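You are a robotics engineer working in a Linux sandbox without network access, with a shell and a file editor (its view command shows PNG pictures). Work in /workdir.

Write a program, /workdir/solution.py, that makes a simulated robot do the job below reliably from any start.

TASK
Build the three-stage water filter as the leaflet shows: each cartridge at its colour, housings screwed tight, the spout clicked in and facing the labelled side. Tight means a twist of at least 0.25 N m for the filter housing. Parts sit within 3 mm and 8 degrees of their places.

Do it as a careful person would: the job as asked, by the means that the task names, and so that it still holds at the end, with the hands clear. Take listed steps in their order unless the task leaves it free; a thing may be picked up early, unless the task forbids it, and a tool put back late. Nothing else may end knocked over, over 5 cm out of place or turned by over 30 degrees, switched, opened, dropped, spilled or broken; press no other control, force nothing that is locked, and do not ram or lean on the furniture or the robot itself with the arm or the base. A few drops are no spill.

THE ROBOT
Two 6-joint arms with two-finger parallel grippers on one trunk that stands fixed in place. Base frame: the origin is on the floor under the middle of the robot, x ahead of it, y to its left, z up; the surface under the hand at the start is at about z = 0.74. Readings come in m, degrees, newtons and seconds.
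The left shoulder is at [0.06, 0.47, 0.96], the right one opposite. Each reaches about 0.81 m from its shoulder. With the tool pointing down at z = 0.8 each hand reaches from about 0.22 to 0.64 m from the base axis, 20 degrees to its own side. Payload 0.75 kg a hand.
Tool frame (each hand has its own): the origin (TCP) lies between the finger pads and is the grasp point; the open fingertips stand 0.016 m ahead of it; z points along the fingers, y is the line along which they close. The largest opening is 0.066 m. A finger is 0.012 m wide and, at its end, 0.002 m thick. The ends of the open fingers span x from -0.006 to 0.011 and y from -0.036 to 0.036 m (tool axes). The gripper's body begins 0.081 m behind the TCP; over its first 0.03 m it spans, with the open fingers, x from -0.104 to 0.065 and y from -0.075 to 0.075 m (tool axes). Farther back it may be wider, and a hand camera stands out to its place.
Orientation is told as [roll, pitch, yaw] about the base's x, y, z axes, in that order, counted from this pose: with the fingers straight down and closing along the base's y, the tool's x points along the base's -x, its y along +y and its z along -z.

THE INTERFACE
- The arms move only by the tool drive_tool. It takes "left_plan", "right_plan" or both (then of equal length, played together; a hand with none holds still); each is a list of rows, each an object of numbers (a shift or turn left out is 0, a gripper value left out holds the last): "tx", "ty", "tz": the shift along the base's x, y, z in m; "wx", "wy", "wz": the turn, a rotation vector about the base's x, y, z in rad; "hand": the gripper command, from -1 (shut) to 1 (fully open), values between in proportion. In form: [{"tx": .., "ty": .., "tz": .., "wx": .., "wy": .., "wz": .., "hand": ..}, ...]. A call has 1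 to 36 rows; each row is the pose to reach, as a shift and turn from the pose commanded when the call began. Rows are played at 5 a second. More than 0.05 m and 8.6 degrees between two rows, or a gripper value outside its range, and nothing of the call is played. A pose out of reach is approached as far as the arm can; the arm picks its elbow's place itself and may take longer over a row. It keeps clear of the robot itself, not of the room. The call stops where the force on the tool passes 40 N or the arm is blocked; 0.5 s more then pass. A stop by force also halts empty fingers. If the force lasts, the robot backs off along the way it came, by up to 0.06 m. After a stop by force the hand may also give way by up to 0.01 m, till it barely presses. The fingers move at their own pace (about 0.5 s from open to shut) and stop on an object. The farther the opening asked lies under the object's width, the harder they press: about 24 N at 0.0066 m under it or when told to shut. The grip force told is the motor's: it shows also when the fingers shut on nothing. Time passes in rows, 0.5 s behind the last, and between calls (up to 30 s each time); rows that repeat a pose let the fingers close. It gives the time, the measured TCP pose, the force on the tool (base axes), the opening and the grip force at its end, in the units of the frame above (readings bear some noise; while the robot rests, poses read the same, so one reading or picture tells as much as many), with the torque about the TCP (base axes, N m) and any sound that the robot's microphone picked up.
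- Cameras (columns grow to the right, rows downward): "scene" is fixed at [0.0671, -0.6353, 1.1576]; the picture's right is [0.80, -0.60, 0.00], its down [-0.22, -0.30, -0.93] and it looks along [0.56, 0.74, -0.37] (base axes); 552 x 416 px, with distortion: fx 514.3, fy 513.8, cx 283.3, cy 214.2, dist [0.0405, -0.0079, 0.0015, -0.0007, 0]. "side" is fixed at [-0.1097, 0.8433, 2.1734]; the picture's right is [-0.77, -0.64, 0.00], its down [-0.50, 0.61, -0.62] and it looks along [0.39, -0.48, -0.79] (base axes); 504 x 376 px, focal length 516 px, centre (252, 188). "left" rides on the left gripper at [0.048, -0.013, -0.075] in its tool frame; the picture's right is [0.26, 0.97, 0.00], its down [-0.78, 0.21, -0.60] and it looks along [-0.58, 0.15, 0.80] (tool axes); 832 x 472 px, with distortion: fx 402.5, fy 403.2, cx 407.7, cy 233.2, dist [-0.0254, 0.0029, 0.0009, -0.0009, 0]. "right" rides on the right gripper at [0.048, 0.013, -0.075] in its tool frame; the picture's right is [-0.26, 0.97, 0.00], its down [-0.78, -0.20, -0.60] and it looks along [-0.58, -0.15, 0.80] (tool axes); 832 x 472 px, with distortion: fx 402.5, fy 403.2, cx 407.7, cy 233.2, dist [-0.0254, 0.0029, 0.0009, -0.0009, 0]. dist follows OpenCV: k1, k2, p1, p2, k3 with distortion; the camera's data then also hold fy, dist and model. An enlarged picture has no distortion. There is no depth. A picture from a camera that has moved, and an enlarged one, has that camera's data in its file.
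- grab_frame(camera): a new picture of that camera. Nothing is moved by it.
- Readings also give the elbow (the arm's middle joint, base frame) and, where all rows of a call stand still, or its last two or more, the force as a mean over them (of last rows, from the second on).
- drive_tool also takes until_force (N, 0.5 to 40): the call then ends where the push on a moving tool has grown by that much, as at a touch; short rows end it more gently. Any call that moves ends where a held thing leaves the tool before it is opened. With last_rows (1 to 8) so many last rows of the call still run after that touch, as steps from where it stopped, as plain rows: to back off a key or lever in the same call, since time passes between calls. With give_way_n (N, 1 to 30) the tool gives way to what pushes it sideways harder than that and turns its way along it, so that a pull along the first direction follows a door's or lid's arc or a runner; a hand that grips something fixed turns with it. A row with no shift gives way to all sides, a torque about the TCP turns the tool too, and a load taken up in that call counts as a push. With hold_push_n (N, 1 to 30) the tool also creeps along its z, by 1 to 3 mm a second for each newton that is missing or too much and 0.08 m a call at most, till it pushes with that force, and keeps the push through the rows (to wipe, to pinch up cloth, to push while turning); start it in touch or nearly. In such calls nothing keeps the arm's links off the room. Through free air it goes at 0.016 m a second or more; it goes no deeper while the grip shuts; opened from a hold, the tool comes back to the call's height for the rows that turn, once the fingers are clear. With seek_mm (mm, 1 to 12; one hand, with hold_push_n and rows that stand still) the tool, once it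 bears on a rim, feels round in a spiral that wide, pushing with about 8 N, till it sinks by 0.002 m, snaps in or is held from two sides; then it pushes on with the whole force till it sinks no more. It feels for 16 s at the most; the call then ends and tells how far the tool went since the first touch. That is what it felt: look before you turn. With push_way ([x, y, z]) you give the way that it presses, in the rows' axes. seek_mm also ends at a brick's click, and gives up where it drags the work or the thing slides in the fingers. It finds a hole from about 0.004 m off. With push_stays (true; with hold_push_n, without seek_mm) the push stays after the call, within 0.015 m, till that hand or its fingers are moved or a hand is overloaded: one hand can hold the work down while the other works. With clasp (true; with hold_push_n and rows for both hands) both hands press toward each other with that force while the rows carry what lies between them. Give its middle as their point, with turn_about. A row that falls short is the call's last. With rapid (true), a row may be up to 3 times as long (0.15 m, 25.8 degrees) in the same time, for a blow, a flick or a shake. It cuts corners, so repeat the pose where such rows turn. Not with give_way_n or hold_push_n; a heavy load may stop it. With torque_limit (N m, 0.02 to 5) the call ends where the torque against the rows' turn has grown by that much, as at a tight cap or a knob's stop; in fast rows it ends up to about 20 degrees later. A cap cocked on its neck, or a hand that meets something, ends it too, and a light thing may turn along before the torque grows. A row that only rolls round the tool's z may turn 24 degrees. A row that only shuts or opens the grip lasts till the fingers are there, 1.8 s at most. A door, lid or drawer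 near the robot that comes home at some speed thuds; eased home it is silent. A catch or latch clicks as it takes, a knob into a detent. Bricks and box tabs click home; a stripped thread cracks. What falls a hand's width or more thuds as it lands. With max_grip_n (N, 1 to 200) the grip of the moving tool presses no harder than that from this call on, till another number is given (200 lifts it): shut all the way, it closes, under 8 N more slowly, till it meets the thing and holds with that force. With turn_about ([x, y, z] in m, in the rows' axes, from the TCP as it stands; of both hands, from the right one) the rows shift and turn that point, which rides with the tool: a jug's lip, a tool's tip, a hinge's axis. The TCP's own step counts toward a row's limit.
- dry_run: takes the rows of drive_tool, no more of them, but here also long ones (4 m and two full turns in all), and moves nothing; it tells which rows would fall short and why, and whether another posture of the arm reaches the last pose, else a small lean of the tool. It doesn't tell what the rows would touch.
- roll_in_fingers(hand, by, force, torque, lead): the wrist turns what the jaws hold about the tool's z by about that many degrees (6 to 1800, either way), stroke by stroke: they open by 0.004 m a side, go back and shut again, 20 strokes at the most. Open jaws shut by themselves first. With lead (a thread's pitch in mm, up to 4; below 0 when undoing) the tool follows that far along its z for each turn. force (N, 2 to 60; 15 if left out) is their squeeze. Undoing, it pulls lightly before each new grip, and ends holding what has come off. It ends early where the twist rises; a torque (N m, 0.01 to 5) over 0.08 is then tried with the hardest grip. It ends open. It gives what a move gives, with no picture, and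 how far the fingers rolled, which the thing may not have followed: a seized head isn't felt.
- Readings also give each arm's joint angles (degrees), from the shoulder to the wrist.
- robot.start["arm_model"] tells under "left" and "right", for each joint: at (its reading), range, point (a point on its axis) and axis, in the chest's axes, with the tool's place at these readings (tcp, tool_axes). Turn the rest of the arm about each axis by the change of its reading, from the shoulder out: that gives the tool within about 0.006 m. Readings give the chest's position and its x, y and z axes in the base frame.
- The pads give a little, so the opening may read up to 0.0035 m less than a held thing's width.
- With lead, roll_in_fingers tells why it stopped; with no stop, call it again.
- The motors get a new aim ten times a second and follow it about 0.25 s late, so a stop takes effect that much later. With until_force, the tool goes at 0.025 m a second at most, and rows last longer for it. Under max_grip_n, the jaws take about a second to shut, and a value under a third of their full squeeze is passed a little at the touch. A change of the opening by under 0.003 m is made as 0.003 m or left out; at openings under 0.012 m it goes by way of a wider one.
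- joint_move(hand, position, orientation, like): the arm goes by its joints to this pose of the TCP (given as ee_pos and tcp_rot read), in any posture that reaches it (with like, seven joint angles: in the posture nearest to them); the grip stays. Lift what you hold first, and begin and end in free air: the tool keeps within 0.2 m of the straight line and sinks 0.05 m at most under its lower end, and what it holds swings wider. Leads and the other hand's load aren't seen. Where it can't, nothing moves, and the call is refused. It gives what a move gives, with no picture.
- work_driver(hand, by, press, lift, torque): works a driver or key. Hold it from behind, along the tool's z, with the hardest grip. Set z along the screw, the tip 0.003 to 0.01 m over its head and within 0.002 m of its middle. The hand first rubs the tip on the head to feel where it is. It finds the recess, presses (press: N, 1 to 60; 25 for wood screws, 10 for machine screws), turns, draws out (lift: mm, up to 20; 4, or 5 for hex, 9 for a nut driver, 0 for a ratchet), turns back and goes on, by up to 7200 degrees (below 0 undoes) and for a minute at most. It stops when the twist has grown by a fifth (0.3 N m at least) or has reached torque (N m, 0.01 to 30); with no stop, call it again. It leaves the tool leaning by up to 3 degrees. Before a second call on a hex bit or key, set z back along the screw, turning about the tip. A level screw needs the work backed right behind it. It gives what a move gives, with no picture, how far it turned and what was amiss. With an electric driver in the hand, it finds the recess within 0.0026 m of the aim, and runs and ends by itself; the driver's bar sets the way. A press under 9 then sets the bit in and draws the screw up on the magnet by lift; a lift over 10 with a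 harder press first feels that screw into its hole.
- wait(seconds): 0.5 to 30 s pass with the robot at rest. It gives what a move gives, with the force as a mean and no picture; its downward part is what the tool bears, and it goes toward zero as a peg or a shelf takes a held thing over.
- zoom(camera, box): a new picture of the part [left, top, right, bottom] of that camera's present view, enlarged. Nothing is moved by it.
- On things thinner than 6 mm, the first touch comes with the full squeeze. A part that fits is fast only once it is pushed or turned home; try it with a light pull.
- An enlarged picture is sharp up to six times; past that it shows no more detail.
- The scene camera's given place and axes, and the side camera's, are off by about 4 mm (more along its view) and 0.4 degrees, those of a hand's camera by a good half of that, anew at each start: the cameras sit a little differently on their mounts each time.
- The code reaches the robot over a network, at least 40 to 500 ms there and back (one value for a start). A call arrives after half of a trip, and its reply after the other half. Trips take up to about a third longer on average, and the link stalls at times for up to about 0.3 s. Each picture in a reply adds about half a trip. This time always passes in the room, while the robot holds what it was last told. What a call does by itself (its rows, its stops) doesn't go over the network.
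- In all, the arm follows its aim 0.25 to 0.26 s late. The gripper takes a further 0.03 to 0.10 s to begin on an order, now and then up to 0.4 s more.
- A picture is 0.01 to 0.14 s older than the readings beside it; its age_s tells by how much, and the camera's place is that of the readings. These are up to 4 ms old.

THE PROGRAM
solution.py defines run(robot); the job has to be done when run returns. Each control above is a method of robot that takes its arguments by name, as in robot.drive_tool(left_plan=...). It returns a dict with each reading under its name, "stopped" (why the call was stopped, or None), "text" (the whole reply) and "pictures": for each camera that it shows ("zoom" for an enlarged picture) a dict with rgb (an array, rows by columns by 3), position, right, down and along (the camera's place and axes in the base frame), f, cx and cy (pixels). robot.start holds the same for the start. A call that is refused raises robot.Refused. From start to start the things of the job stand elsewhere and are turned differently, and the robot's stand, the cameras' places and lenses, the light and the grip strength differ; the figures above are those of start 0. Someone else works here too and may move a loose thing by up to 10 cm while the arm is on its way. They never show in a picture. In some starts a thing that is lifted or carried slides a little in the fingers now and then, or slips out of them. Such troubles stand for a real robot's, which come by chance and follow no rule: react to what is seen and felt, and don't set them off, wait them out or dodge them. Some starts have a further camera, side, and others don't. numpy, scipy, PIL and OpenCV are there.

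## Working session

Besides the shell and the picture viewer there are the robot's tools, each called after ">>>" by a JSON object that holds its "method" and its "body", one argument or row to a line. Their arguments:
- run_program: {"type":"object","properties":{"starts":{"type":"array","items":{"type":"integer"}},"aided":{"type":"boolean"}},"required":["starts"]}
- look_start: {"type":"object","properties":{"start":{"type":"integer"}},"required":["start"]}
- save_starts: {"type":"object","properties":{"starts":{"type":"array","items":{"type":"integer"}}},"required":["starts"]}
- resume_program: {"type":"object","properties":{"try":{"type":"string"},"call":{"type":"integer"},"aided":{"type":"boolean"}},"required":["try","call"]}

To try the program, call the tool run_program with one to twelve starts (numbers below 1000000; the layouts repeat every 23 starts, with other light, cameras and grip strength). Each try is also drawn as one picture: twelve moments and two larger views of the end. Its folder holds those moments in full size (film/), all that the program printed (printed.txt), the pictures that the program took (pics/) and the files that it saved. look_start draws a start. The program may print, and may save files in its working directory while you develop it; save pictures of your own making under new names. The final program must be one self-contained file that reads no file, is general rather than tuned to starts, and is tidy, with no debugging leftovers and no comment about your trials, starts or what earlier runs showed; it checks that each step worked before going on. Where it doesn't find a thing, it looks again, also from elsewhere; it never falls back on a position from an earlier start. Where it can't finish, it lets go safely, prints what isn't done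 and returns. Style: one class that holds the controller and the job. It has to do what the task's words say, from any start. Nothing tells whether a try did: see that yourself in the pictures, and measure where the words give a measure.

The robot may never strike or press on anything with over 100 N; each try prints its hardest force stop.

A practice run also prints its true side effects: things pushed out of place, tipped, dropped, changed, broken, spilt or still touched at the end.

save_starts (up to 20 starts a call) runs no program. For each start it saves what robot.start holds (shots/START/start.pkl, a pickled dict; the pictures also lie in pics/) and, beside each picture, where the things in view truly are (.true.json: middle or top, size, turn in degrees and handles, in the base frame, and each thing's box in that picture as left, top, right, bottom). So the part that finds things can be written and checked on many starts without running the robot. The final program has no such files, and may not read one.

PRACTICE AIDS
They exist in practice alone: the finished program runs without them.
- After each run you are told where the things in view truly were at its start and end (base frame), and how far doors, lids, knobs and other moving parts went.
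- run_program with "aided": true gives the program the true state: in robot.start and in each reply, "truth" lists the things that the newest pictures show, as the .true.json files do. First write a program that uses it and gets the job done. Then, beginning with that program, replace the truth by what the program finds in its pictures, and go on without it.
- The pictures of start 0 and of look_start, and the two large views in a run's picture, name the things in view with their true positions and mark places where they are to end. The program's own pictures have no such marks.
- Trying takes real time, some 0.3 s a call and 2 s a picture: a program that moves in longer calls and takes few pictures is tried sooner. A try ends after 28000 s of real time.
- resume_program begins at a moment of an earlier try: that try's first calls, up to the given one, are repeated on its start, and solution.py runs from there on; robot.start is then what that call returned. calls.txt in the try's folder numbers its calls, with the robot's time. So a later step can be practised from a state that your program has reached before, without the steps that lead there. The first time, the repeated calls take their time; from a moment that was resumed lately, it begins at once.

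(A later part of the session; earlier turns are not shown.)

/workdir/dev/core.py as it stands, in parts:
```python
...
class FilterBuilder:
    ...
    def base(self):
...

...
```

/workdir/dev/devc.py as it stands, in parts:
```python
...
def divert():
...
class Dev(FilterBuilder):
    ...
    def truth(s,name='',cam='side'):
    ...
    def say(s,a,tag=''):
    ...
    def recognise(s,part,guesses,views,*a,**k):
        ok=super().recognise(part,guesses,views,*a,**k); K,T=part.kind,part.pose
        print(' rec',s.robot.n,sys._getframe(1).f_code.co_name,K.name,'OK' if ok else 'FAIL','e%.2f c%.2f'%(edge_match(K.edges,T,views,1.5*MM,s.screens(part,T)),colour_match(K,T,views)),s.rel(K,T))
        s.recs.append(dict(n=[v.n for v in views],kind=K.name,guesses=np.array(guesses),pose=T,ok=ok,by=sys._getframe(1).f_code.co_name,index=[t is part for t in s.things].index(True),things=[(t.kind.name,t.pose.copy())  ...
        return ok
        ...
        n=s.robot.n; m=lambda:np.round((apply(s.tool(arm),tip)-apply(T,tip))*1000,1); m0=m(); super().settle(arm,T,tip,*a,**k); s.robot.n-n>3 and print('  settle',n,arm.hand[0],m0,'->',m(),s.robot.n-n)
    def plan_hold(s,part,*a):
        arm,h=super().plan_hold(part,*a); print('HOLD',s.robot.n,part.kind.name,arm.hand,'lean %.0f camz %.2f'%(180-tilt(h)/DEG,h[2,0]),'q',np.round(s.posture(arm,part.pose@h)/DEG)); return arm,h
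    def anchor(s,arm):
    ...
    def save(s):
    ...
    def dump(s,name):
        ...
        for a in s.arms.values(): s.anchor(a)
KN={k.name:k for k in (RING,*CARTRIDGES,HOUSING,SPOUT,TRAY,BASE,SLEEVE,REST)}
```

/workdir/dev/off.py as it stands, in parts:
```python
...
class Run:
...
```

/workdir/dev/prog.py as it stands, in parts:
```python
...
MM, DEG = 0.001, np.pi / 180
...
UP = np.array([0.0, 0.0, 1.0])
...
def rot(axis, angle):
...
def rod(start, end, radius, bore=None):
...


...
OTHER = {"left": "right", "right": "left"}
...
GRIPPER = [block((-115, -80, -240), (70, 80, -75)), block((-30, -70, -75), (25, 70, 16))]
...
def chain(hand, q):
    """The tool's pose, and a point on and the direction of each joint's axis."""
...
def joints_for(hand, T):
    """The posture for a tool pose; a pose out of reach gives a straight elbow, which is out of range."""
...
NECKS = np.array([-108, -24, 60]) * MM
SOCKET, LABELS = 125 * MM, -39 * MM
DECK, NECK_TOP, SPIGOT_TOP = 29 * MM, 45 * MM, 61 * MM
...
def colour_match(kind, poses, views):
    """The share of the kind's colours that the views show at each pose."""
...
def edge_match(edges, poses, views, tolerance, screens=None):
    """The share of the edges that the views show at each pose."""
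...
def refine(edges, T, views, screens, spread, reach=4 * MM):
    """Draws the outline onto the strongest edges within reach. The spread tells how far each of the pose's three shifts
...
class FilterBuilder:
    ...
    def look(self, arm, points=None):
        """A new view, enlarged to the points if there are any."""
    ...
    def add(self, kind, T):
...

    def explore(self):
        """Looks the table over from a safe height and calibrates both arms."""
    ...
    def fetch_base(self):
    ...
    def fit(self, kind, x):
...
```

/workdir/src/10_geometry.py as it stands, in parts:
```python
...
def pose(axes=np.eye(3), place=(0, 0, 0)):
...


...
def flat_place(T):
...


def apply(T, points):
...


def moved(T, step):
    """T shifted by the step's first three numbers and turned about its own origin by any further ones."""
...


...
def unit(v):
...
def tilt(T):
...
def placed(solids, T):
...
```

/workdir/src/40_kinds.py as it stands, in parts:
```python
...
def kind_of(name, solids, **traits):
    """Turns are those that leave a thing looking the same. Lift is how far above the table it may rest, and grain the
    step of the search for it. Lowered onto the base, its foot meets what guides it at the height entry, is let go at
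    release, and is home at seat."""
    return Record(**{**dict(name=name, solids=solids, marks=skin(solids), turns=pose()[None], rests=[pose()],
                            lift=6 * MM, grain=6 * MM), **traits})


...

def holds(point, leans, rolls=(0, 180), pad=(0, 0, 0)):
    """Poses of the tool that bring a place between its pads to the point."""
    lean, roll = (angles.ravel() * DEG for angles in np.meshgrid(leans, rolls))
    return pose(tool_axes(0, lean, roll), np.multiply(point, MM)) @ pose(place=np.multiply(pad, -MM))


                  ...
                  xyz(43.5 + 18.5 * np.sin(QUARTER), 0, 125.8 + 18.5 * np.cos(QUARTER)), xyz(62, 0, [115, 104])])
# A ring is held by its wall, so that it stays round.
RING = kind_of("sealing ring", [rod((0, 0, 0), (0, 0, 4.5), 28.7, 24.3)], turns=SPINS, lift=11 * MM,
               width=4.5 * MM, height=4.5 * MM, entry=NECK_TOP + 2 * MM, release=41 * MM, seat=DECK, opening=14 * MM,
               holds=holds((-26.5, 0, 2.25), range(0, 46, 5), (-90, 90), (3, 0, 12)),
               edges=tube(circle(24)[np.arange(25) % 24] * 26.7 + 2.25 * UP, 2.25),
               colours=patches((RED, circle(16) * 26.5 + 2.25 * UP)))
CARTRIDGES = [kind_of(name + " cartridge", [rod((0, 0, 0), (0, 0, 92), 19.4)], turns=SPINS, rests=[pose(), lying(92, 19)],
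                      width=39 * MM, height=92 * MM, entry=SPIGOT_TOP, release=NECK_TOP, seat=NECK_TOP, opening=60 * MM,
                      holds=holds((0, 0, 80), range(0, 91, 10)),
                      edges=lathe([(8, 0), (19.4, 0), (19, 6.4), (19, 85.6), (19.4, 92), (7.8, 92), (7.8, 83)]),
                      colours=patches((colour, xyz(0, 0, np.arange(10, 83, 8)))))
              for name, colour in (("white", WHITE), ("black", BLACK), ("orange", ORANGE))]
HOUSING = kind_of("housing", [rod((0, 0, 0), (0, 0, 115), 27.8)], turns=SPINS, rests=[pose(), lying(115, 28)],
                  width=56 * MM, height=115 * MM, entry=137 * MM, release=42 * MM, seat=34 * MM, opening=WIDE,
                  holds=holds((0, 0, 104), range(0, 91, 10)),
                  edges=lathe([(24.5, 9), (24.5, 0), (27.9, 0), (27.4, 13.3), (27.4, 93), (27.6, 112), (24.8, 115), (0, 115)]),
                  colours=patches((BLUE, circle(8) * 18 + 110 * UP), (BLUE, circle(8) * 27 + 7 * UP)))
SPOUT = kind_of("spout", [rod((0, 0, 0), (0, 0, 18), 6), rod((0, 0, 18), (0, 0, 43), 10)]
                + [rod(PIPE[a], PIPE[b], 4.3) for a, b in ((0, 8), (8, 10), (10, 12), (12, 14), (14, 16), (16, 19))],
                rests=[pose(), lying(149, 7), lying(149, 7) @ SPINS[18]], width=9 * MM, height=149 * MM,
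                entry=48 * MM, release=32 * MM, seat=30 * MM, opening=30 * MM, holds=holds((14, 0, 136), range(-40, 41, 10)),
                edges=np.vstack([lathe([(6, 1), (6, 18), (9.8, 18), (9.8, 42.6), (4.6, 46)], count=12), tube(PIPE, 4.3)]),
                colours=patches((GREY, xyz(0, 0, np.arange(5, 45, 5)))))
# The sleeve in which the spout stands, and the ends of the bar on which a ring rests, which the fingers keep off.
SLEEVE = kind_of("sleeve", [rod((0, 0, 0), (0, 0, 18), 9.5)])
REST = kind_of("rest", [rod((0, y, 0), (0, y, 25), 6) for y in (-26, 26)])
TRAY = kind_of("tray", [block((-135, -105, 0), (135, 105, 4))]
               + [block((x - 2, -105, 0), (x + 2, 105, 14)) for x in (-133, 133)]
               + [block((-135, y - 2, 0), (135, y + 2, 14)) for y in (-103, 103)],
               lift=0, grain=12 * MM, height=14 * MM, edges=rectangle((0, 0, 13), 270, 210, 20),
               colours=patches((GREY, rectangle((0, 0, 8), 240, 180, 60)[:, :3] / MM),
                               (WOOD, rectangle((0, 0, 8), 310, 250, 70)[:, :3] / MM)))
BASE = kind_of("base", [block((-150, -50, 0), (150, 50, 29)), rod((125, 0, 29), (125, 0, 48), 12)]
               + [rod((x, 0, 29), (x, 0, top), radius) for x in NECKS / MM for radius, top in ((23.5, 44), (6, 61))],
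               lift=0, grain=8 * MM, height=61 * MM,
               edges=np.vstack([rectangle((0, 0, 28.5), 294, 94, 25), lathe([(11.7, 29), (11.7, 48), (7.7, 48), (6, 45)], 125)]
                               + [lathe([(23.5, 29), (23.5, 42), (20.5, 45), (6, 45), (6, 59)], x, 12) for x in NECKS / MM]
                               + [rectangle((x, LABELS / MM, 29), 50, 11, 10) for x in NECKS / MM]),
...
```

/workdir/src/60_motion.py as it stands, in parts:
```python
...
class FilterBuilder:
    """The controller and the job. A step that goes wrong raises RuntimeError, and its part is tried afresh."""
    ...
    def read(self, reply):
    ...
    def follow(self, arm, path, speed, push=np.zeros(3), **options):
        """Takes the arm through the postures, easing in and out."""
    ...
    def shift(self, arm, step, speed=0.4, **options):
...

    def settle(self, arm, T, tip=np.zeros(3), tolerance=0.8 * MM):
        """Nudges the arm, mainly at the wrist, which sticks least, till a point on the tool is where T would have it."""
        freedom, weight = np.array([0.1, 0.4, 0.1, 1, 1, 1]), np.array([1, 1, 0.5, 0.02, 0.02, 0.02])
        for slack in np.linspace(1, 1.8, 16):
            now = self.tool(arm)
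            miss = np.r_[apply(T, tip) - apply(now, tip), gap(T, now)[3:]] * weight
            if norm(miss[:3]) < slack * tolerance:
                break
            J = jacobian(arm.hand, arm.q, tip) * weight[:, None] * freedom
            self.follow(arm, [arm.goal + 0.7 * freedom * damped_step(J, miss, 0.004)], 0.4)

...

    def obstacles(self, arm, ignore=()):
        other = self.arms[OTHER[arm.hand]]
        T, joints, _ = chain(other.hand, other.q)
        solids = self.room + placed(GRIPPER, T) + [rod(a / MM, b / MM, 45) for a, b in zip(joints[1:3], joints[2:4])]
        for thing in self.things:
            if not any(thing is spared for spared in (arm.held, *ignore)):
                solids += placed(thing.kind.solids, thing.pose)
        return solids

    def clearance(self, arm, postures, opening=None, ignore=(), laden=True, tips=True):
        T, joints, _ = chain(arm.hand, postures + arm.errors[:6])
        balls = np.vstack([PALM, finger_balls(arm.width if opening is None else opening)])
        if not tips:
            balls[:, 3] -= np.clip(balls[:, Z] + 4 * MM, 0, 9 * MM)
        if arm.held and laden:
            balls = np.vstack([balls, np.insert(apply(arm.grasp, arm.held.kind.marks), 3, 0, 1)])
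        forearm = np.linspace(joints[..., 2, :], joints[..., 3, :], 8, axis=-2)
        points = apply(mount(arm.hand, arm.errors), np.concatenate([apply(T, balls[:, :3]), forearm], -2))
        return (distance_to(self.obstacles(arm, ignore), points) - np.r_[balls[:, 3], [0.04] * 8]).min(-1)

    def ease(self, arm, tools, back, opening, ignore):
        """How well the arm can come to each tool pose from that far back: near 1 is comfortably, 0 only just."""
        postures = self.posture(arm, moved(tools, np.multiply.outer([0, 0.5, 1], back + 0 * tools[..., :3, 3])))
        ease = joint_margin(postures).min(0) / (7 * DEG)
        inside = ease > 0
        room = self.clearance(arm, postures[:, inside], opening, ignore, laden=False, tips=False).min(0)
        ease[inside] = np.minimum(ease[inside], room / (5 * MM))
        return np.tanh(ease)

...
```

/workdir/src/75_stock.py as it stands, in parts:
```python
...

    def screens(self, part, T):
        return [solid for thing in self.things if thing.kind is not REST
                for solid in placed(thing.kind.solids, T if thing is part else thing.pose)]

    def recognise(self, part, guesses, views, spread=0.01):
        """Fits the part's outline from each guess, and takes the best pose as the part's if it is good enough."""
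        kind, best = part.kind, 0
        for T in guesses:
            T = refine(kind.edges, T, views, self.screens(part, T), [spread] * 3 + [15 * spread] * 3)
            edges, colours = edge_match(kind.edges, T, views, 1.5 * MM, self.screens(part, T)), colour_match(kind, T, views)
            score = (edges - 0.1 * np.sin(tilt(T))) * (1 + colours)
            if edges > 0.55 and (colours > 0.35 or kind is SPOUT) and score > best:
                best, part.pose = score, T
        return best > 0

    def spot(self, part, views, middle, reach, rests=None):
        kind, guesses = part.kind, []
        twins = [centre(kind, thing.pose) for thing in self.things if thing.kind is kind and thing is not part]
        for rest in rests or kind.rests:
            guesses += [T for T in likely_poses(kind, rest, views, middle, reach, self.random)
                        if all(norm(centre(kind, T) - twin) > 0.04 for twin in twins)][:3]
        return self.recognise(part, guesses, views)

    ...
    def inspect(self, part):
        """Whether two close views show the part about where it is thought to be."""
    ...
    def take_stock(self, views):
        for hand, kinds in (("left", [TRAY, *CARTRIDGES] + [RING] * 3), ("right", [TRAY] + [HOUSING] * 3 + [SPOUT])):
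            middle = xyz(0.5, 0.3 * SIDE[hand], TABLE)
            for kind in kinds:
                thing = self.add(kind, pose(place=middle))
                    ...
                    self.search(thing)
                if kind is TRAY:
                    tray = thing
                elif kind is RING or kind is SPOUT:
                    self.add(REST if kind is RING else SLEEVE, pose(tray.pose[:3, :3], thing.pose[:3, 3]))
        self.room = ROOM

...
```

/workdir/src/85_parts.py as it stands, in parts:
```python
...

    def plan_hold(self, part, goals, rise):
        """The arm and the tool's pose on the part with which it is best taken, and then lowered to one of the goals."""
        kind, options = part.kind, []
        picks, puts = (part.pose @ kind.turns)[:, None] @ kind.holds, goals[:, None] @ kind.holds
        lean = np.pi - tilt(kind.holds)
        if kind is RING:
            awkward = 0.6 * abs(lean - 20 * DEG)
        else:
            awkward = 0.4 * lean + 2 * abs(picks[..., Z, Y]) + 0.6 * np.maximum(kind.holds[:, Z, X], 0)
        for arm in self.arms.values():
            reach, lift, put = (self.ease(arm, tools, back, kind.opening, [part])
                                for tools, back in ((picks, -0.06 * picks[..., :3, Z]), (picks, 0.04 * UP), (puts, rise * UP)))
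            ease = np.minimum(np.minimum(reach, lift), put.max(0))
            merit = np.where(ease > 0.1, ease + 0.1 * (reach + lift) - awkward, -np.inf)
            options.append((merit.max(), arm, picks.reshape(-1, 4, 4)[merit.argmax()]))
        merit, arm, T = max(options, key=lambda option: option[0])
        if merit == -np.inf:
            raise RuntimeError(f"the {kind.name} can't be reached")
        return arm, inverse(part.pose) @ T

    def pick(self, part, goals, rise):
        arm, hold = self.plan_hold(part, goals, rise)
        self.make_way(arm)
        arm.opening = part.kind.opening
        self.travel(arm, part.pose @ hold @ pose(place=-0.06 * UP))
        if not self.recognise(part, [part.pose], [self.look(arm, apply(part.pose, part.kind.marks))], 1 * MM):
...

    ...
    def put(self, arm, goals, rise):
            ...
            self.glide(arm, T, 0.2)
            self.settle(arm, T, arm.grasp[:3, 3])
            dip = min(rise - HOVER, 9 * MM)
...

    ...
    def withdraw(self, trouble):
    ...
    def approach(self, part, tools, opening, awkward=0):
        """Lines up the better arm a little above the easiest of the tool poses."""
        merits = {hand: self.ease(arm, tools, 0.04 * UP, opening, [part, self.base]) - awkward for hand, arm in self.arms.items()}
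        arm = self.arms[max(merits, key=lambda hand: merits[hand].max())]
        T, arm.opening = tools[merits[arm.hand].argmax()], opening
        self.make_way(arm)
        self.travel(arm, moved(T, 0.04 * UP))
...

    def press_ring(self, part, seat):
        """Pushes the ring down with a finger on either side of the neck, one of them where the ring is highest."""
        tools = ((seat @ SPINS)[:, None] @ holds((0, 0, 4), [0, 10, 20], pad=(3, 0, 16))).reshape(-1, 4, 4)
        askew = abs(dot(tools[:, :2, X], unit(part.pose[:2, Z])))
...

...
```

```bash
cd /workdir && ls runs | tail -1; cat runs/$(ls runs | tail -1)/out.txt | sed 's/sealing //; s/ cartridge//; s/  */ /g' | cut -c1-200
```

```text
024_start8
 rec 57 spot tray OK e0.77 c0.86 est [-217. 220.5 3.1] t0.8 true-est [ 2.4 -0.1 3.9] t0.0
 rec 57 spot white OK e0.73 c0.87 est [-204.7 320.4 50.1] t0.5 true-est [ 2.8 0.3 -0.1] t0.0
 rec 57 spot black OK e0.84 c0.90 est [-308.1 177.5 49.3] t0.1 true-est [1.1 1.6 0.7] t0.0
 rec 57 spot orange OK e0.83 c0.75 est [-256.3 249. 50. ] t0.4 true-est [2.3 0.7 0. ] t0.0
 rec 57 spot ring OK e0.88 c0.92 est [-231.2 122. 12.5] t0.3 true-est [1.2 1.2 0.5] t0.0
 rec 57 spot ring OK e0.88 c0.91 est [-127.9 264.7 13. ] t1.1 true-est [ 1.6 -0.2 -0. ] t0.0
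 rec 57 spot ring OK e0.88 c0.84 est [-179.7 193.2 12.5] t0.6 true-est [1.7 1.1 0.5] t0.0
 rec 57 spot tray OK e0.75 c0.74 est [ 316.9 -133.2 1.4] t1.2 true-est [ 0.9 -1.7 5.6] t0.0
 rec 57 spot housing OK e0.82 c0.71 est [ 226.5 -166.4 61.3] t0.3 true-est [-1.2 -2.6 -0.3] t0.0
 rec 57 spot housing OK e0.80 c0.68 est [ 285.9 -101. 61.1] t0.4 true-est [-0.7 -3.2 -0.1] t0.0
 rec 57 spot housing OK e0.79 c0.67 est [345.1 -36.2 61.2] t0.5 true-est [ 0.1 -3.2 -0.2] t0.0
 rec 57 spot spout OK e0.78 c0.93 est [ 378.7 -148.5 77.8] t2.3 true-est [-2. -3.7 0.2] t2.0
base [329.57 12.37 -81.57]
 rec 107 inspect ring OK e0.91 c0.87 est [-239.2 180.9 13. ] t0.2 true-est [-1.1 -0.7 -0. ] t0.0
HOLD 107 ring left lean 20 camz -0.00 q [-22. 54. 62. -5. 81. 66.]
 rec 109 pick ring OK e0.81 c0.70 est [-239.1 181.2 13.3] t0.3 true-est [-1.2 -1.1 -0.3] t0.0
 rec 117 measure_held ring FAIL e0.42 c0.41 est [-108.2 -0.6 65. ] t0.2 true-est [ 0.3 1.6 11. ] t23.0
Starting afresh: the ring isn't seen in the fingers
 letgo l 118 [-90.8 24.6 76.2] q6 64 w 4.7 26.0 F [-2.2, 4.3, -0.2] tz -0.01
 rec 125 inspect ring FAIL e0.10 c0.00 est [-108.2 -0.6 65. ] t0.2 true-est [ 0.2 0.6 -34. ] t0.0
 rec 125 spot ring FAIL e0.10 c0.00 est [-108.2 -0.6 65. ] t0.2 true-est [ 0.2 0.6 -34. ] t0.0
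 rec 132 spot ring FAIL e0.17 c0.02 est [-108.2 -0.6 65. ] t0.2 true-est [ 0.2 0.6 -34. ] t0.0
 rec 141 spot ring FAIL e0.17 c0.00 est [-108.2 -0.6 65. ] t0.2 true-est [ 0.2 0.6 -34. ] t0.0
 rec 149 spot ring FAIL e0.36 c0.25 est [-108.2 -0.6 65. ] t0.2 true-est [ 0.2 0.6 -34. ] t0.0
 rec 158 spot ring FAIL e0.28 c0.14 est [-108.2 -0.6 65. ] t0.2 true-est [ 0.2 0.6 -34. ] t0.0
 rec 168 spot ring FAIL e0.07 c0.00 est [-108.2 -0.6 65. ] t0.2 true-est [ 0.2 0.6 -34. ] t0.0
Starting afresh: the ring isn't to be seen
 rec 175 inspect ring FAIL e0.15 c0.07 est [-108.2 -0.6 65. ] t0.2 true-est [ 0.2 0.6 -34. ] t0.0
 rec 175 spot ring FAIL e0.15 c0.07 est [-108.2 -0.6 65. ] t0.2 true-est [ 0.2 0.6 -34. ] t0.0
 rec 183 spot ring FAIL e0.29 c0.12 est [-108.2 -0.6 65. ] t0.2 true-est [ 0.2 0.6 -34. ] t0.0
 rec 191 spot ring FAIL e0.19 c0.04 est [-108.2 -0.6 65. ] t0.2 true-est [ 0.2 0.6 -34. ] t0.0
 rec 199 spot ring FAIL e0.24 c0.05 est [-108.2 -0.6 65. ] t0.2 true-est [ 0.2 0.6 -34. ] t0.0
 rec 208 spot ring FAIL e0.09 c0.00 est [-108.2 -0.6 65. ] t0.2 true-est [ 0.2 0.6 -34. ] t0.0
 rec 217 spot ring FAIL e0.00 c0.00 est [-108.2 -0.6 65. ] t0.2 true-est [ 0.2 0.6 -34. ] t0.0
Starting afresh: the ring isn't to be seen
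 rec 224 inspect white OK e0.86 c0.86 est [-296.9 372.5 50.2] t0.1 true-est [-1.3 -1.3 -0.2] t0.0
HOLD 224 white left lean 20 camz -0.34 q [-11. 46. 66. 2. 47. 2.]
 rec 226 pick white OK e0.78 c0.77 est [-297. 372.5 50.5] t0.3 true-est [-1.2 -1.4 -0.5] t0.0
 rec 235 measure_held white OK e0.74 c0.77 est [-108. -1.2 121. ] t1.2 true-est [0.8 0.1 0. ] t1.0
 settle 236 l [ 1.8 0.4 -0.3] -> [-0.5 0.8 1.1] 10
 letgo l 248 [-108.2 0.6 124.9] q6 54 w 37.6 25.7 F [-0.2, -0.4, 3.5] tz -0.04
 rec 254 inspect white OK e0.86 c0.83 est [-108.1 0.3 90.4] t0.2 true-est [ 0. -0.3 0.6] t0.0
 rec 258 inspect base OK e0.80 c0.75 est [ 0. 0. 30.5] t0.3 true-est [-0. 0. 0.] t0.0
 rec 262 inspect black OK e0.89 c0.77 est [-332.7 200. 49. ] t0.1 true-est [-0.9 -1.6 1. ] t0.0
HOLD 262 black left lean 0 camz -0.00 q [ -15. 27. 100. 4. 52. -133.]
 rec 264 pick black OK e0.81 c0.77 est [-332.4 199.7 49.7] t0.1 true-est [-1.2 -1.4 0.3] t0.0
 rec 272 measure_held black OK e0.78 c0.77 est [-23.5 -0.8 123.8] t0.6 true-est [0.1 0. 0.2] t1.0
 settle 273 l [ 1. 1.5 -0.8] -> [ 0.3 -0.3 1.1] 5
 letgo l 280 [-24.2 -0. 124.9] q6 -129 w 38.0 26.2 F [1.0, 0.7, 2.3] tz 0.06
 rec 286 inspect black OK e0.89 c0.87 est [-23.1 -0. 90.6] t0.2 true-est [-0.1 0.3 0.4] t0.0
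 rec 290 inspect base OK e0.78 c0.75 est [ 0. 0. 30.5] t0.3 true-est [-0. 0. 0.] t0.0
 rec 294 inspect orange OK e0.89 c0.84 est [-314.6 285.9 50.2] t0.1 true-est [-0.8 -1.2 -0.2] t0.0
HOLD 294 orange left lean 10 camz -0.17 q [-11. 36. 83. -3. 52. 37.]
 rec 296 pick orange OK e0.80 c0.46 est [-314.7 286. 50.3] t0.2 true-est [-0.8 -1.3 -0.3] t0.0
 rec 302 measure_held orange OK e0.78 c0.74 est [ 62.5 1.5 122.6] t0.2 true-est [0.5 0.7 0.4] t0.0
 settle 303 l [ 0.2 1.3 -3.4] -> [ 0.3 -0.5 0.8] 4
 letgo l 309 [ 60.9 0.2 126. ] q6 -2 w 37.0 26.1 F [0.7, -2.1, 2.8] tz 0.02
 rec 315 inspect orange OK e0.87 c0.87 est [59.7 -0.2 90.5] t0.1 true-est [-0.1 0.9 0.5] t0.0
 rec 319 inspect base OK e0.79 c0.70 est [ 0. 0. 30.5] t0.4 true-est [-0. 0. 0.] t0.0
 rec 324 inspect housing OK e0.82 c0.71 est [296. 106.3 62. ] t0.2 true-est [-0.1 1.6 -1. ] t0.0
HOLD 324 housing right lean 40 camz -0.64 q [ 40. 24. 109. -56. 43. 106.]
 rec 326 pick housing FAIL e0.62 c0.30 est [296. 106.3 62. ] t0.2 true-est [-0.1 1.6 -1. ] t0.0
Starting afresh: the housing is no longer where it was
 letgo r 328 [276.1 74.8 156.1] q6 102 w 65.9 0.1 F [-0.7, -0.3, -1.3] tz 0.0
 rec 334 inspect housing OK e0.86 c0.62 est [296. 106.8 61.3] t0.3 true-est [-0.1 1.1 -0.3] t0.0
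HOLD 334 housing right lean 20 camz -0.34 q [ 32. 24. 102. -20. 43. 59.]
 rec 336 pick housing OK e0.69 c0.51 est [296. 107.4 60.4] t0.6 true-est [-0.1 0.4 0.6] t0.0
 rec 344 measure_held housing OK e0.64 c0.55 est [-26. -2.4 210.7] t0.1 true-est [ 0.4 -0.1 1.3] t0.0
 settle 345 r [-3.2 0.5 -3.4] -> [ 0.8 2.6 -1.1] 16
 letgo r 363 [-24.5 0.3 144.9] q6 17 w 54.7 25.4 F [-3.0, -8.1, 3.7] tz 0.14
 rec 369 inspect housing OK e0.84 c0.68 est [-24.1 -0.5 99.3] t0.3 true-est [-0.1 0.8 0.7] t0.0
Starting afresh: a move would leave the arm's reach
 letgo r 371 [ -4.3 -94.1 206.2] q6 42 w 65.7 0.1 F [1.2, 2.3, -0.8] tz 0.0
 rec 377 inspect housing OK e0.81 c0.69 est [323.1 190.3 61.4] t0.2 true-est [-0.2 1.6 -0.4] t0.0
HOLD 377 housing right lean 0 camz -0.00 q [20. 44. 62. 1. 74. 77.]
 rec 379 pick housing OK e0.66 c0.73 est [323.6 190. 60.6] t0.3 true-est [-0.7 1.9 0.4] t0.0
 rec 385 measure_held housing OK e0.70 c0.62 est [ 58.6 0.4 211.6] t0.5 true-est [0.1 0.5 1.4] t0.0
 letgo r 390 [ 59.1 -1. 147.6] q6 86 w 54.3 25.6 F [-0.5, 1.1, 2.2] tz -0.09
 rec 396 inspect housing OK e0.81 c0.67 est [59.5 -0.5 99. ] t0.2 true-est [1.2 1.1 1. ] t0.0
stroke r 406 [ 59.3 0.1 137.2] q6 150 w 55.1 25.5 F [5.1, 6.5, 4.7] tz 0.17
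stroke r 414 [ 59.4 0. 132.7] q6 150 w 54.7 25.6 F [-3.9, -6.3, -0.9] tz 0.17
STOP r 420 [ 60.7 -0.1 131.1] q6 -41 w 54.3 26.0 F [-1.6, -0.9, 0.2] tz -0.38 stopped: stopped in row 19 (right hand): the torque grew by the amount asked; the commanded pose is now the me stopped in 
stroke r 421 [ 60.7 -0.1 131.1] q6 -41 w 54.3 25.7 F [4.1, 5.8, 1.2] tz -0.04
free r 424 [ 60.5 0.5 131.9] q6 -15 w 65.9 0.0 F [1.2, 0.2, -0.5] tz 0.14
gripped r 425 [ 60.4 -0.1 131.8] q6 -15 w 54.3 25.8 F [-4.5, -6.8, -1.2] tz 0.2
STOP r 426 [ 60.8 -0.4 131.7] q6 -3 w 54.5 26.3 F [-0.4, 0.5, 0.2] tz -0.47 stopped: stopped in row 9 (right hand): the torque grew by the amount asked; the commanded pose is now the mea stopped in ro
tight 0.25 True r 427 [ 60.8 -0.4 131.7] q6 -3 w 54.3 26.4 F [2.0, 5.4, 1.1] tz -0.03
[([0.34, -0.046, 0.832], -73.0)]
free r 431 [ 60.9 0. 132. ] q6 -15 w 65.9 0.0 F [-2.0, -3.9, -1.7] tz 0.1
gripped r 432 [ 60.5 -0.2 132. ] q6 -15 w 55.1 26.1 F [-4.0, -6.0, -0.3] tz 0.12
STOP r 433 [ 60.5 -0.3 132. ] q6 -7 w 54.3 23.6 F [-0.4, 0.0, 0.3] tz -0.2 stopped: stopped in row 6 (right hand): the torque grew by the amount asked; the commanded pose is now the mea stopped in row
tight 0.3 True r 434 [ 60.5 -0.3 132. ] q6 -7 w 54.3 24.1 F [-2.4, -4.7, -0.2] tz 0.0
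[([0.34, -0.046, 0.832], -73.0)]
free r 438 [ 60.1 0.6 132.4] q6 -15 w 65.9 0.0 F [4.2, 6.4, 0.9] tz 0.11
gripped r 439 [ 59.5 -0.1 132.3] q6 -15 w 55.1 26.1 F [-1.5, -1.0, -0.2] tz -0.04
STOP r 440 [ 59.6 -0. 132.3] q6 -13 w 54.9 25.9 F [-1.1, 0.4, 0.7] tz -0.47 stopped: stopped in row 4 (right hand): the torque grew by the amount asked; the commanded pose is now the mea stopped in ro
tight 0.35 True r 441 [ 59.6 -0.1 132.3] q6 -13 w 54.9 25.6 F [-5.9, -6.9, 0.3] tz -0.16
[([0.34, -0.046, 0.832], -72.0)]
free r 445 [ 58.9 0.6 132.8] q6 -15 w 65.9 0.0 F [-3.3, -5.7, -1.9] tz 0.11
gripped r 446 [ 58.8 0.5 132.9] q6 -15 w 55.1 26.2 F [-3.4, -5.3, -0.3] tz 0.21
STOP r 447 [ 59.2 0.6 132.9] q6 -5 w 54.3 23.7 F [-1.4, -0.2, -0.6] tz -0.47 stopped: stopped in row 7 (right hand): the torque grew by the amount asked; the commanded pose is now the mea stopped in r
tight 0.4 True r 448 [ 59.2 0.5 132.9] q6 -5 w 54.3 23.8 F [-5.3, -6.6, -4.4] tz -0.12
[([0.34, -0.046, 0.832], -73.0)]
 letgo r 450 [ 59. 0.3 132.9] q6 -5 w 65.9 0.0 F [-1.1, -0.7, -0.6] tz -0.04
 rec 456 inspect housing OK e0.80 c0.60 est [60.2 -0.8 90.9] t0.5 true-est [0.5 1.3 1.1] t0.0
 rec 460 inspect base OK e0.74 c0.63 est [ 0. 0. 30.5] t0.6 true-est [-0. 0. 0.] t0.0
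 rec 464 inspect spout OK e0.84 c0.86 est [426.9 185.8 78. ] t1.7 true-est [-0.9 1.3 0. ] t2.0
HOLD 464 spout right lean 0 camz 0.00 q [10. 34. 74. 1. 70. 19.]
 rec 466 pick spout OK e0.66 c0.76 est [427.1 186.5 78.1] t1.4 true-est [-1. 0.6 -0.1] t2.0
 rec 477 measure_held spout OK e0.66 c0.74 est [124.7 -2.1 132.2] t0.6 true-est [-0.1 0.4 2.8] t0.0
 settle 478 r [-1.1 -0.1 -3.2] -> [-0.3 0. -0.9] 5
 letgo r 485 [125. -11.3 170. ] q6 41 w 6.7 26.3 F [-1.9, -1.4, 1.9] tz -0.05
 rec 491 inspect spout OK e0.79 c0.28 est [124.5 -3. 105.6] t2.8 true-est [1. 0.2 0.4] t3.0
 rec 495 inspect base OK e0.56 c0.62 est [-0. 0. 30.5] t0.4 true-est [0. 0. 0.] t0.0
DUMP e2931 495
cpu 54 calls 495 t 1189
```

```bash
cd /workdir
cat > tmp/s.py <<'E'
import sys; sys.path.insert(0,'/workdir/dev')
from off import *
R=Run(sys.argv[1]); a,b=int(sys.argv[2]),int(sys.argv[3]); c=FilterBuilder.__new__(FilterBuilder); c.arms={h:Record(hand=h) for h in SIDE}; q0=None
for e in R.log:
    if 't' not in e['r']: continue
    c.read(e['r']); kw=e['kw']
    for h,arm in c.arms.items():
        if kw.get('hand')==h: arm.T=pose(Rotation.from_euler('xyz',kw['orientation'],degrees=True).as_matrix()@DOWN,kw['position'])
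        if h+'_plan' in kw:
            arm.T=moved(arm.T,[kw[h+'_plan'][-1][k] for k in('tx','ty','tz','wx','wy','wz')])
            if a<=e['n']<=b:
                if q0 is None: q0=arm.q.copy(); print(q0/DEG)
                print(e['n'],'cmd',(joints_for(h,arm.T)-q0)/DEG,'q',(arm.q-q0)/DEG)
E
python3 tmp/s.py 024_start8 345 361
```

```text
[63.63 31.2  61.52 -3.66 67.88 15.52]
345 cmd [-0.26 -1.74 -0.52  0.11 -0.13  0.14] q [0. 0. 0. 0. 0. 0.]
346 cmd [-0.49 -2.3  -0.6  -0.53 -0.18  0.7 ] q [-0.2  -0.19 -0.   -0.5   0.    0.23]
347 cmd [-0.55 -2.38 -0.66 -0.01 -0.24  0.73] q [-0.22 -0.22 -0.04 -0.27  0.1   0.61]
348 cmd [-0.59 -2.43 -0.71  0.13 -0.35  0.09] q [-0.26 -0.23 -0.3  -0.13  0.42  0.56]
349 cmd [-0.62 -2.12 -0.72  0.15 -0.53 -0.25] q [-0.37 -0.27 -0.31  0.28  0.12 -0.01]
350 cmd [-0.57 -1.66 -0.72 -0.2  -0.47 -0.07] q [-0.38 -0.29 -0.33  0.07 -0.3  -0.03]
351 cmd [-0.51 -1.08 -0.7  -0.23  0.26  0.17] q [-0.39 -0.3  -0.23 -0.17  0.72  0.02]
352 cmd [-0.44 -0.64 -0.72  0.16 -0.61  0.26] q [-0.39  0.29 -0.32  0.36  0.21  0.03]
353 cmd [-0.37 -2.43 -0.77 -0.28 -0.64  0.32] q [-0.4  -0.41 -0.23 -0.16 -0.59 -0.01]
354 cmd [-0.29 -1.56 -0.75  0.07  0.28  0.51] q [-0.39 -0.39 -0.23  0.02  0.29  0.41]
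355 cmd [-0.22 -0.74 -0.75  0.13 -0.04 -0.07] q [-0.38 -0.15 -0.23  0.14  0.49  0.41]
356 cmd [-0.15 -0.92 -0.79  0.01 -0.56 -0.41] q [-0.37 -0.05 -0.21  0.08 -0.52 -0.02]
357 cmd [-0.1  -1.55 -0.81 -0.05  0.3  -0.17] q [-0.36 -0.06 -0.13  0.17  0.39 -0.01]
358 cmd [-0.06 -2.31 -0.86 -0.26 -0.34  0.04] q [-0.31 -0.09 -0.12 -0.05  0.2  -0.05]
359 cmd [-0.05 -2.52 -0.91 -0.22 -0.53  0.4 ] q [-0.29 -0.49 -0.23 -0.04 -0.32 -0.03]
360 cmd [-0.06 -1.35 -0.89 -0.26  0.17  0.54] q [-0.25 -0.53 -0.35 -0.22  0.69  0.52]
361 cmd [-0.08 -0.56 -0.87 -0.08 -0.58 -0.03] q [-0.23  0.02 -0.3  -0.14 -0.41  0.48]
```

```bash
cd /workdir && python3 - <<'E'
def sub(p,*pairs):
    s=open(p).read()
    for a,b in zip(pairs[::2],pairs[1::2]):
        assert a in s,(p,a)
        s=s.replace(a,b)
    open(p,'w').write(s)
open('tools/sub.py','w').write('''def sub(p,*pairs):
    p='/workdir/'+p; s=open(p).read()
    for a,b in zip(pairs[::2],pairs[1::2]):
        assert a in s,(p,a)
        s=s.replace(a,b)
    open(p,'w').write(s)
def between(p,a,b,new):
    p='/workdir/'+p; s=open(p).read(); i=s.index(a); j=s.index(b,i+1) if b else len(s); open(p,'w').write(s[:i]+new+s[j:])
''')
import sys; sys.path.insert(0,'tools')
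from sub import *
sub('src/40_kinds.py',
'''# A ring is held by its wall, so that it stays round.
''','''# A ring is held by its wall, so that it stays round. It squares itself to pads that come at a slant.
WALL = np.array([-26.5, 0, 2.25])
SLANTS = pose(rot(Y, -np.arange(0, 31, 10) * DEG), WALL * MM) @ pose(place=-WALL * MM)
''',
"entry=NECK_TOP + 2 * MM, release=41 * MM,","entry=46 * MM, release=46 * MM,",
"holds=holds((-26.5, 0, 2.25), range(0, 46, 5), (-90, 90), (3, 0, 12)),",
"holds=pose(rot(Z, np.pi / 2), WALL * MM) @ holds((0, 0, 0), range(-40, 41, 10), (3, 0, 12.5)), slants=SLANTS,",
"turns=pose()[None], rests=[pose()],\n                            lift","turns=pose()[None], slants=pose()[None],\n                            rests=[pose()], lift",
"leans, rolls=(0, 180), pad","leans, pad","np.meshgrid(leans, rolls)","np.meshgrid(leans, [0, 180])",
'''# The sleeve in which the spout stands, and the ends of the bar on which a ring rests, which the fingers keep off.
''','','REST = kind_of("rest", [rod((0, y, 0), (0, y, 25), 6) for y in (-26, 26)])\n','','kind_of("sleeve"','kind_of("spout\'s sleeve"')
between('src/75_stock.py','    def screens','    def spot','''    def screens(self, part, T):
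        return [solid for thing in self.things for solid in placed(thing.kind.solids, T if thing is part else thing.pose)]

    def recognise(self, part, guesses, views, spread=0.01, least_edges=0.5, least_colours=0.1):
        """Fits the part's outline from each guess, and takes the best pose as the part's if it is good enough."""
        kind, best = part.kind, 0
        for T in guesses:
            T = refine(kind.edges, T, views, self.screens(part, T), [spread] * 3 + [15 * spread] * 3)
            edges, colours = edge_match(kind.edges, T, views, 1.5 * MM, self.screens(part, T)), colour_match(kind, T, views)
            score = (edges - 0.1 * np.sin(tilt(T))) * (1 + colours)
            if edges > least_edges and colours > least_colours and score > best:
                best, part.pose = score, T
        return best > 0

''')
sub('src/75_stock.py',"return self.recognise(part, guesses, views)","return self.recognise(part, guesses, views, least_edges=0.58, least_colours=0.35)",
'''                elif kind is RING or kind is SPOUT:
                    self.add(REST if kind is RING else SLEEVE, pose(tray.pose[:3, :3], thing.pose[:3, 3]))
''','''                elif kind is RING:
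                    thing.bar = tray.pose[:3, Y]
                elif kind is SPOUT:
                    self.add(SLEEVE, thing.pose)
''')
sub('src/60_motion.py',
'''    def obstacles(self, arm, ignore=()):
        other = self.arms[OTHER[arm.hand]]
        T, joints, _ = chain(other.hand, other.q)
        solids = self.room + placed(GRIPPER, T) + [rod(a / MM, b / MM, 45) for a, b in zip(joints[1:3], joints[2:4])]
''','''    def obstacles(self, arm, ignore=(), alone=False):
        solids, other = list(self.room), self.arms[OTHER[arm.hand]]
        if not alone:
            T, joints, _ = chain(other.hand, other.q)
            solids += placed(GRIPPER, T) + [rod(a / MM, b / MM, 45) for a, b in zip(joints[1:3], joints[2:4])]
''',
"ignore=(), laden=True, tips=True):\n",'''ignore=(), working=False):
        """How far the arm and its load are from all else. For working postures the load and the fingertips don't count,
        nor the other arm, which will make way."""\n''',"if not tips:","if working:","if arm.held and laden:","elif arm.held:","self.obstacles(arm, ignore), points)","self.obstacles(arm, ignore, working), points)","laden=False, tips=False","working=True",
"tolerance=0.8 * MM","tolerance=0.9 * MM","for slack in np.linspace(1, 1.8, 16):","for nudges in range(10):","< slack * tolerance:","< tolerance * (1 + nudges / 10):","0.7 * freedom * damped","1.5 / (2 + nudges) * freedom * damped")
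between('src/85_parts.py','    def plan_hold','    def pick','''    def plan_hold(self, part, goals, rise):
        """The best arm to take the part and lower it to one of the goals, and the tool's pose on the part before and
        after the fingers shut."""
        kind, options = part.kind, []
        stances = (kind.turns[:, None] @ kind.slants).reshape(-1, 1, 4, 4)
        picks, puts = part.pose @ stances @ kind.holds, goals[:, None] @ kind.holds
        awkward = 0.5 * (np.pi - tilt(kind.holds))
        if kind is RING:
            awkward = awkward + 0.4 * abs(picks[..., Z, Y]) + 3 * (picks[..., :3, Y] @ part.bar) ** 2
        else:
            awkward = awkward + 2 * abs(picks[..., Z, Y]) + 0.4 * np.maximum(kind.holds[:, Z, X], 0)
        for arm in self.arms.values():
            reach, lift, put = (self.ease(arm, tools, back, kind.opening, [part])
                                for tools, back in ((picks, -0.06 * picks[..., :3, Z]), (picks, 0.04 * UP), (puts, rise * UP)))
            ease = np.minimum(np.minimum(reach, lift), put.max(0))
            merit = np.where(ease > 0.1, ease + 0.1 * (reach + lift) - awkward, -np.inf)
            options.append((merit.max(), arm, *np.unravel_index(merit.argmax(), merit.shape)))
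        merit, arm, stance, hold = max(options, key=lambda option: option[0])
        if merit == -np.inf:
            raise RuntimeError(f"the {kind.name} can't be reached")
        return arm, stances[stance, 0] @ kind.holds[hold], kind.holds[hold]

''')
sub('src/85_parts.py',"arm, hold = self.plan_hold","arm, aim, hold = self.plan_hold","part.pose @ hold @ pose","part.pose @ aim @ pose",
'''        merits = {hand: self.ease(arm, tools, 0.04 * UP, opening, [part, self.base]) - awkward for hand, arm in self.arms.items()}
        arm = self.arms[max(merits, key=lambda hand: merits[hand].max())]
        T, arm.opening = tools[merits[arm.hand].argmax()], opening
''','''        arms = list(self.arms.values())
        ease = np.array([self.ease(arm, tools, 0.04 * UP, opening, [part, self.base]) for arm in arms])
        if ease.max() < -0.1:
            raise RuntimeError(f"the {part.kind.name} can't be reached")
        hand, best = np.unravel_index(np.where(ease < -0.1, -np.inf, ease - awkward).argmax(), ease.shape)
        arm, T = arms[hand], tools[best]
        arm.opening = opening
''',"self.settle(arm, T, arm.grasp[:3, 3])","self.settle(arm, T, arm.grasp[:3, 3], 1.6 * MM if part.kind is HOUSING else 0.9 * MM)","[0, 10, 20], pad=","[0, 10, 20], ")
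sub('dev/devc.py',",REST)",")","arm,h=super().plan_hold(part,*a);","arm,aim,h=super().plan_hold(part,*a);","part.pose@h)/DEG)); return arm,h","part.pose@aim)/DEG),'slant %.0f'%(np.arcsin(aim[2,1])/DEG)); return arm,aim,h",
"        print(' rec',","        if not ok or sys._getframe(1).f_code.co_name!='pick' and s.tag!='stock': print(' rec',")
sub('tools/recs.py',"KN={k.name:k for k in (RING,*CARTRIDGES,HOUSING,SPOUT,TRAY,BASE,SLEEVE,REST)}\n","")
E
cat > solution.py <<'E'
import sys; sys.path.insert(0,'/workdir/dev')
from devc import *
def run(robot):
    c=Dev(robot); print=divert()
    try:
        c.tag='explore'; views=c.explore(); c.tag='stock'; c.take_stock(views); c.tag='drag'; c.fetch_base(); c.tag='job'
        print('base',flat_place(c.base.pose)*[1000,1000,1/DEG])
        for kind,x in [(RING,x) for x in NECKS]+[(SPOUT,SOCKET)]:
            try: c.fit(kind,x)
            except c.troubles as e:
                for a in c.arms.values(): a.held=None
                c.withdraw(e)
        c.dump('e%.0f'%(1e4*robot.start['left_ee_pos'][0]))
        part=[t for t in c.things if t.kind is SPOUT][0]
        tools=part.pose@pose(rot(Z,np.pi/2),[.037,0,.1485])@holds((0,0,0),range(-30,31,10),(3,0,16))
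        arm,T=c.approach(part,tools,20*MM,np.pi-tilt(tools))
        c.shift(arm,-.04*UP,.15); c.say(arm,'touch'); c.look(arm)
        way=unit(apply(part.pose,.009*UP)-apply(T,[.003,0,.016]))
        for f in (5,10,15,20,25,30,35):
            c.follow(arm,[arm.goal],.1,push=f*way); c.say(arm,'push %d'%f); print([(t['centre'],t['yaw'],t['tilt'],t['foot_top_z']) for t in c.truth('spout',arm.hand)])
        c.shift(arm,.04*UP,.2); c.inspect(part)
    except Exception: print(traceback.format_exc())
    finally: c.save()
E
tools/build.sh; cat > tools/out.sh <<'E'
#!/bin/bash
# out.sh RUNPREFIX [grep args]
p=$1; shift
for d in /workdir/runs/$p*; do echo "== $(basename $d)"; sed 's/sealing //; s/ cartridge//; s/  */ /g; s/\[ /[/g; s/ \]/]/g; s/measure_held/held/; s/true-est/d/' $d/out.txt | grep -E "${1:-.}" | cut -c1-${W:-170}; done; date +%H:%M
E
chmod +x tools/out.sh
```

```text
(no output)
```

>>> {"method": "run_program", "body": {
  "starts": [4,17],
  "aided": true
}}

```text
start 4: the program ran to its end; ended at 600 s after 252 calls; force stops 0; side effects: none; picture: runs/025_start4/film.png
truly, at the start (base frame, m): filter base middle [0.482, -0.003, 0.77], turned -146.0 degrees; sealing ring middle [0.489, 0.333, 0.753], turned -88.0 degrees; white filter cartridge middle [0.661, 0.434, 0.79], turned -88.0 degrees; sealing ring middle [0.576, 0.336, 0.753], turned -88.0 degrees; black filter cartridge middle [0.485, 0.428, 0.79], turned -88.0 degrees; sealing ring middle [0.664, 0.339, 0.753], turned -88.0 degrees; orange filter cartridge middle [0.573, 0.431, 0.79], turned -88.0 degrees; filter housing middle [0.467, -0.213, 0.801], turned -87.0 degrees; filter housing middle [0.555, -0.209, 0.801], turned -87.0 degrees; filter housing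 middle [0.643, -0.204, 0.801], turned -87.0 degrees; filter spout middle [0.559, -0.309, 0.818], turned -87.0 degrees
truly, at the end (base frame, m): filter base middle [0.349, 0.016, 0.77], turned -116.0 degrees; sealing ring middle [0.396, 0.113, 0.771], turned -116.0 degrees; white filter cartridge middle [0.661, 0.434, 0.79], turned -88.0 degrees; sealing ring middle [0.359, 0.038, 0.771], turned -130.0 degrees; black filter cartridge middle [0.485, 0.428, 0.79], turned -88.0 degrees; sealing ring middle [0.322, -0.037, 0.771], turned -137.0 degrees; orange filter cartridge middle [0.573, 0.431, 0.79], turned -88.0 degrees; filter housing middle [0.466, -0.214, 0.801], turned -88.0 degrees; filter housing middle [0.554, -0.21, 0.801], turned -88.0 degrees; filter housing middle [0.642, -0.207, 0.801], turned -88.0 degrees; filter spout middle [0.269, -0.083, 0.846], turned -117.0 degrees; cartridge tray middle [0.575, 0.381, 0.747], turned -88.0 degrees

start 17: the program ran to its end; ended at 579 s after 238 calls; force stops 0; side effects: none; picture: runs/025_start17/film.png
truly, at the start (base frame, m): filter base middle [0.505, -0.015, 0.77], turned -34.0 degrees; sealing ring middle [0.468, 0.259, 0.753], turned -99.0 degrees; white filter cartridge middle [0.657, 0.324, 0.79], turned -99.0 degrees; sealing ring middle [0.555, 0.245, 0.753], turned -99.0 degrees; black filter cartridge middle [0.483, 0.352, 0.79], turned -99.0 degrees; sealing ring middle [0.642, 0.231, 0.753], turned -99.0 degrees; orange filter cartridge middle [0.57, 0.338, 0.79], turned -99.0 degrees; filter housing middle [0.424, -0.307, 0.802], turned -9.0 degrees; filter housing middle [0.556, -0.273, 0.801], turned -88.0 degrees; filter housing middle [0.644, -0.27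, 0.801], turned -88.0 degrees; filter spout middle [0.559, -0.373, 0.818], turned -88.0 degrees; housing tray middle [0.558, -0.318, 0.751], turned -88.0 degrees; cartridge tray middle [0.562, 0.289, 0.747], turned -99.0 degrees
truly, at the end (base frame, m): filter base middle [0.336, -0.036, 0.77], turned -58.0 degrees; sealing ring middle [0.278, 0.056, 0.771], turned -129.0 degrees; white filter cartridge middle [0.657, 0.324, 0.79], turned -99.0 degrees; sealing ring middle [0.323, -0.016, 0.771], turned -137.0 degrees; black filter cartridge middle [0.483, 0.352, 0.79], turned -99.0 degrees; sealing ring middle [0.367, -0.088, 0.771], turned 171.0 degrees; orange filter cartridge middle [0.57, 0.338, 0.79], turned -99.0 degrees; filter housing middle [0.423, -0.307, 0.802], turned -10.0 degrees; filter housing middle [0.555, -0.275, 0.801], turned -88.0 degrees; filter housing middle [0.643, -0.272, 0.801], turned -88.0 degrees; filter spout middle [0.377, -0.157, 0.846], turned -58.0 degrees; housing tray middle [0.557, -0.319, 0.751], turned -88.0 degrees; cartridge tray middle [0.562, 0.289, 0.747], turned -99.0 degrees
```

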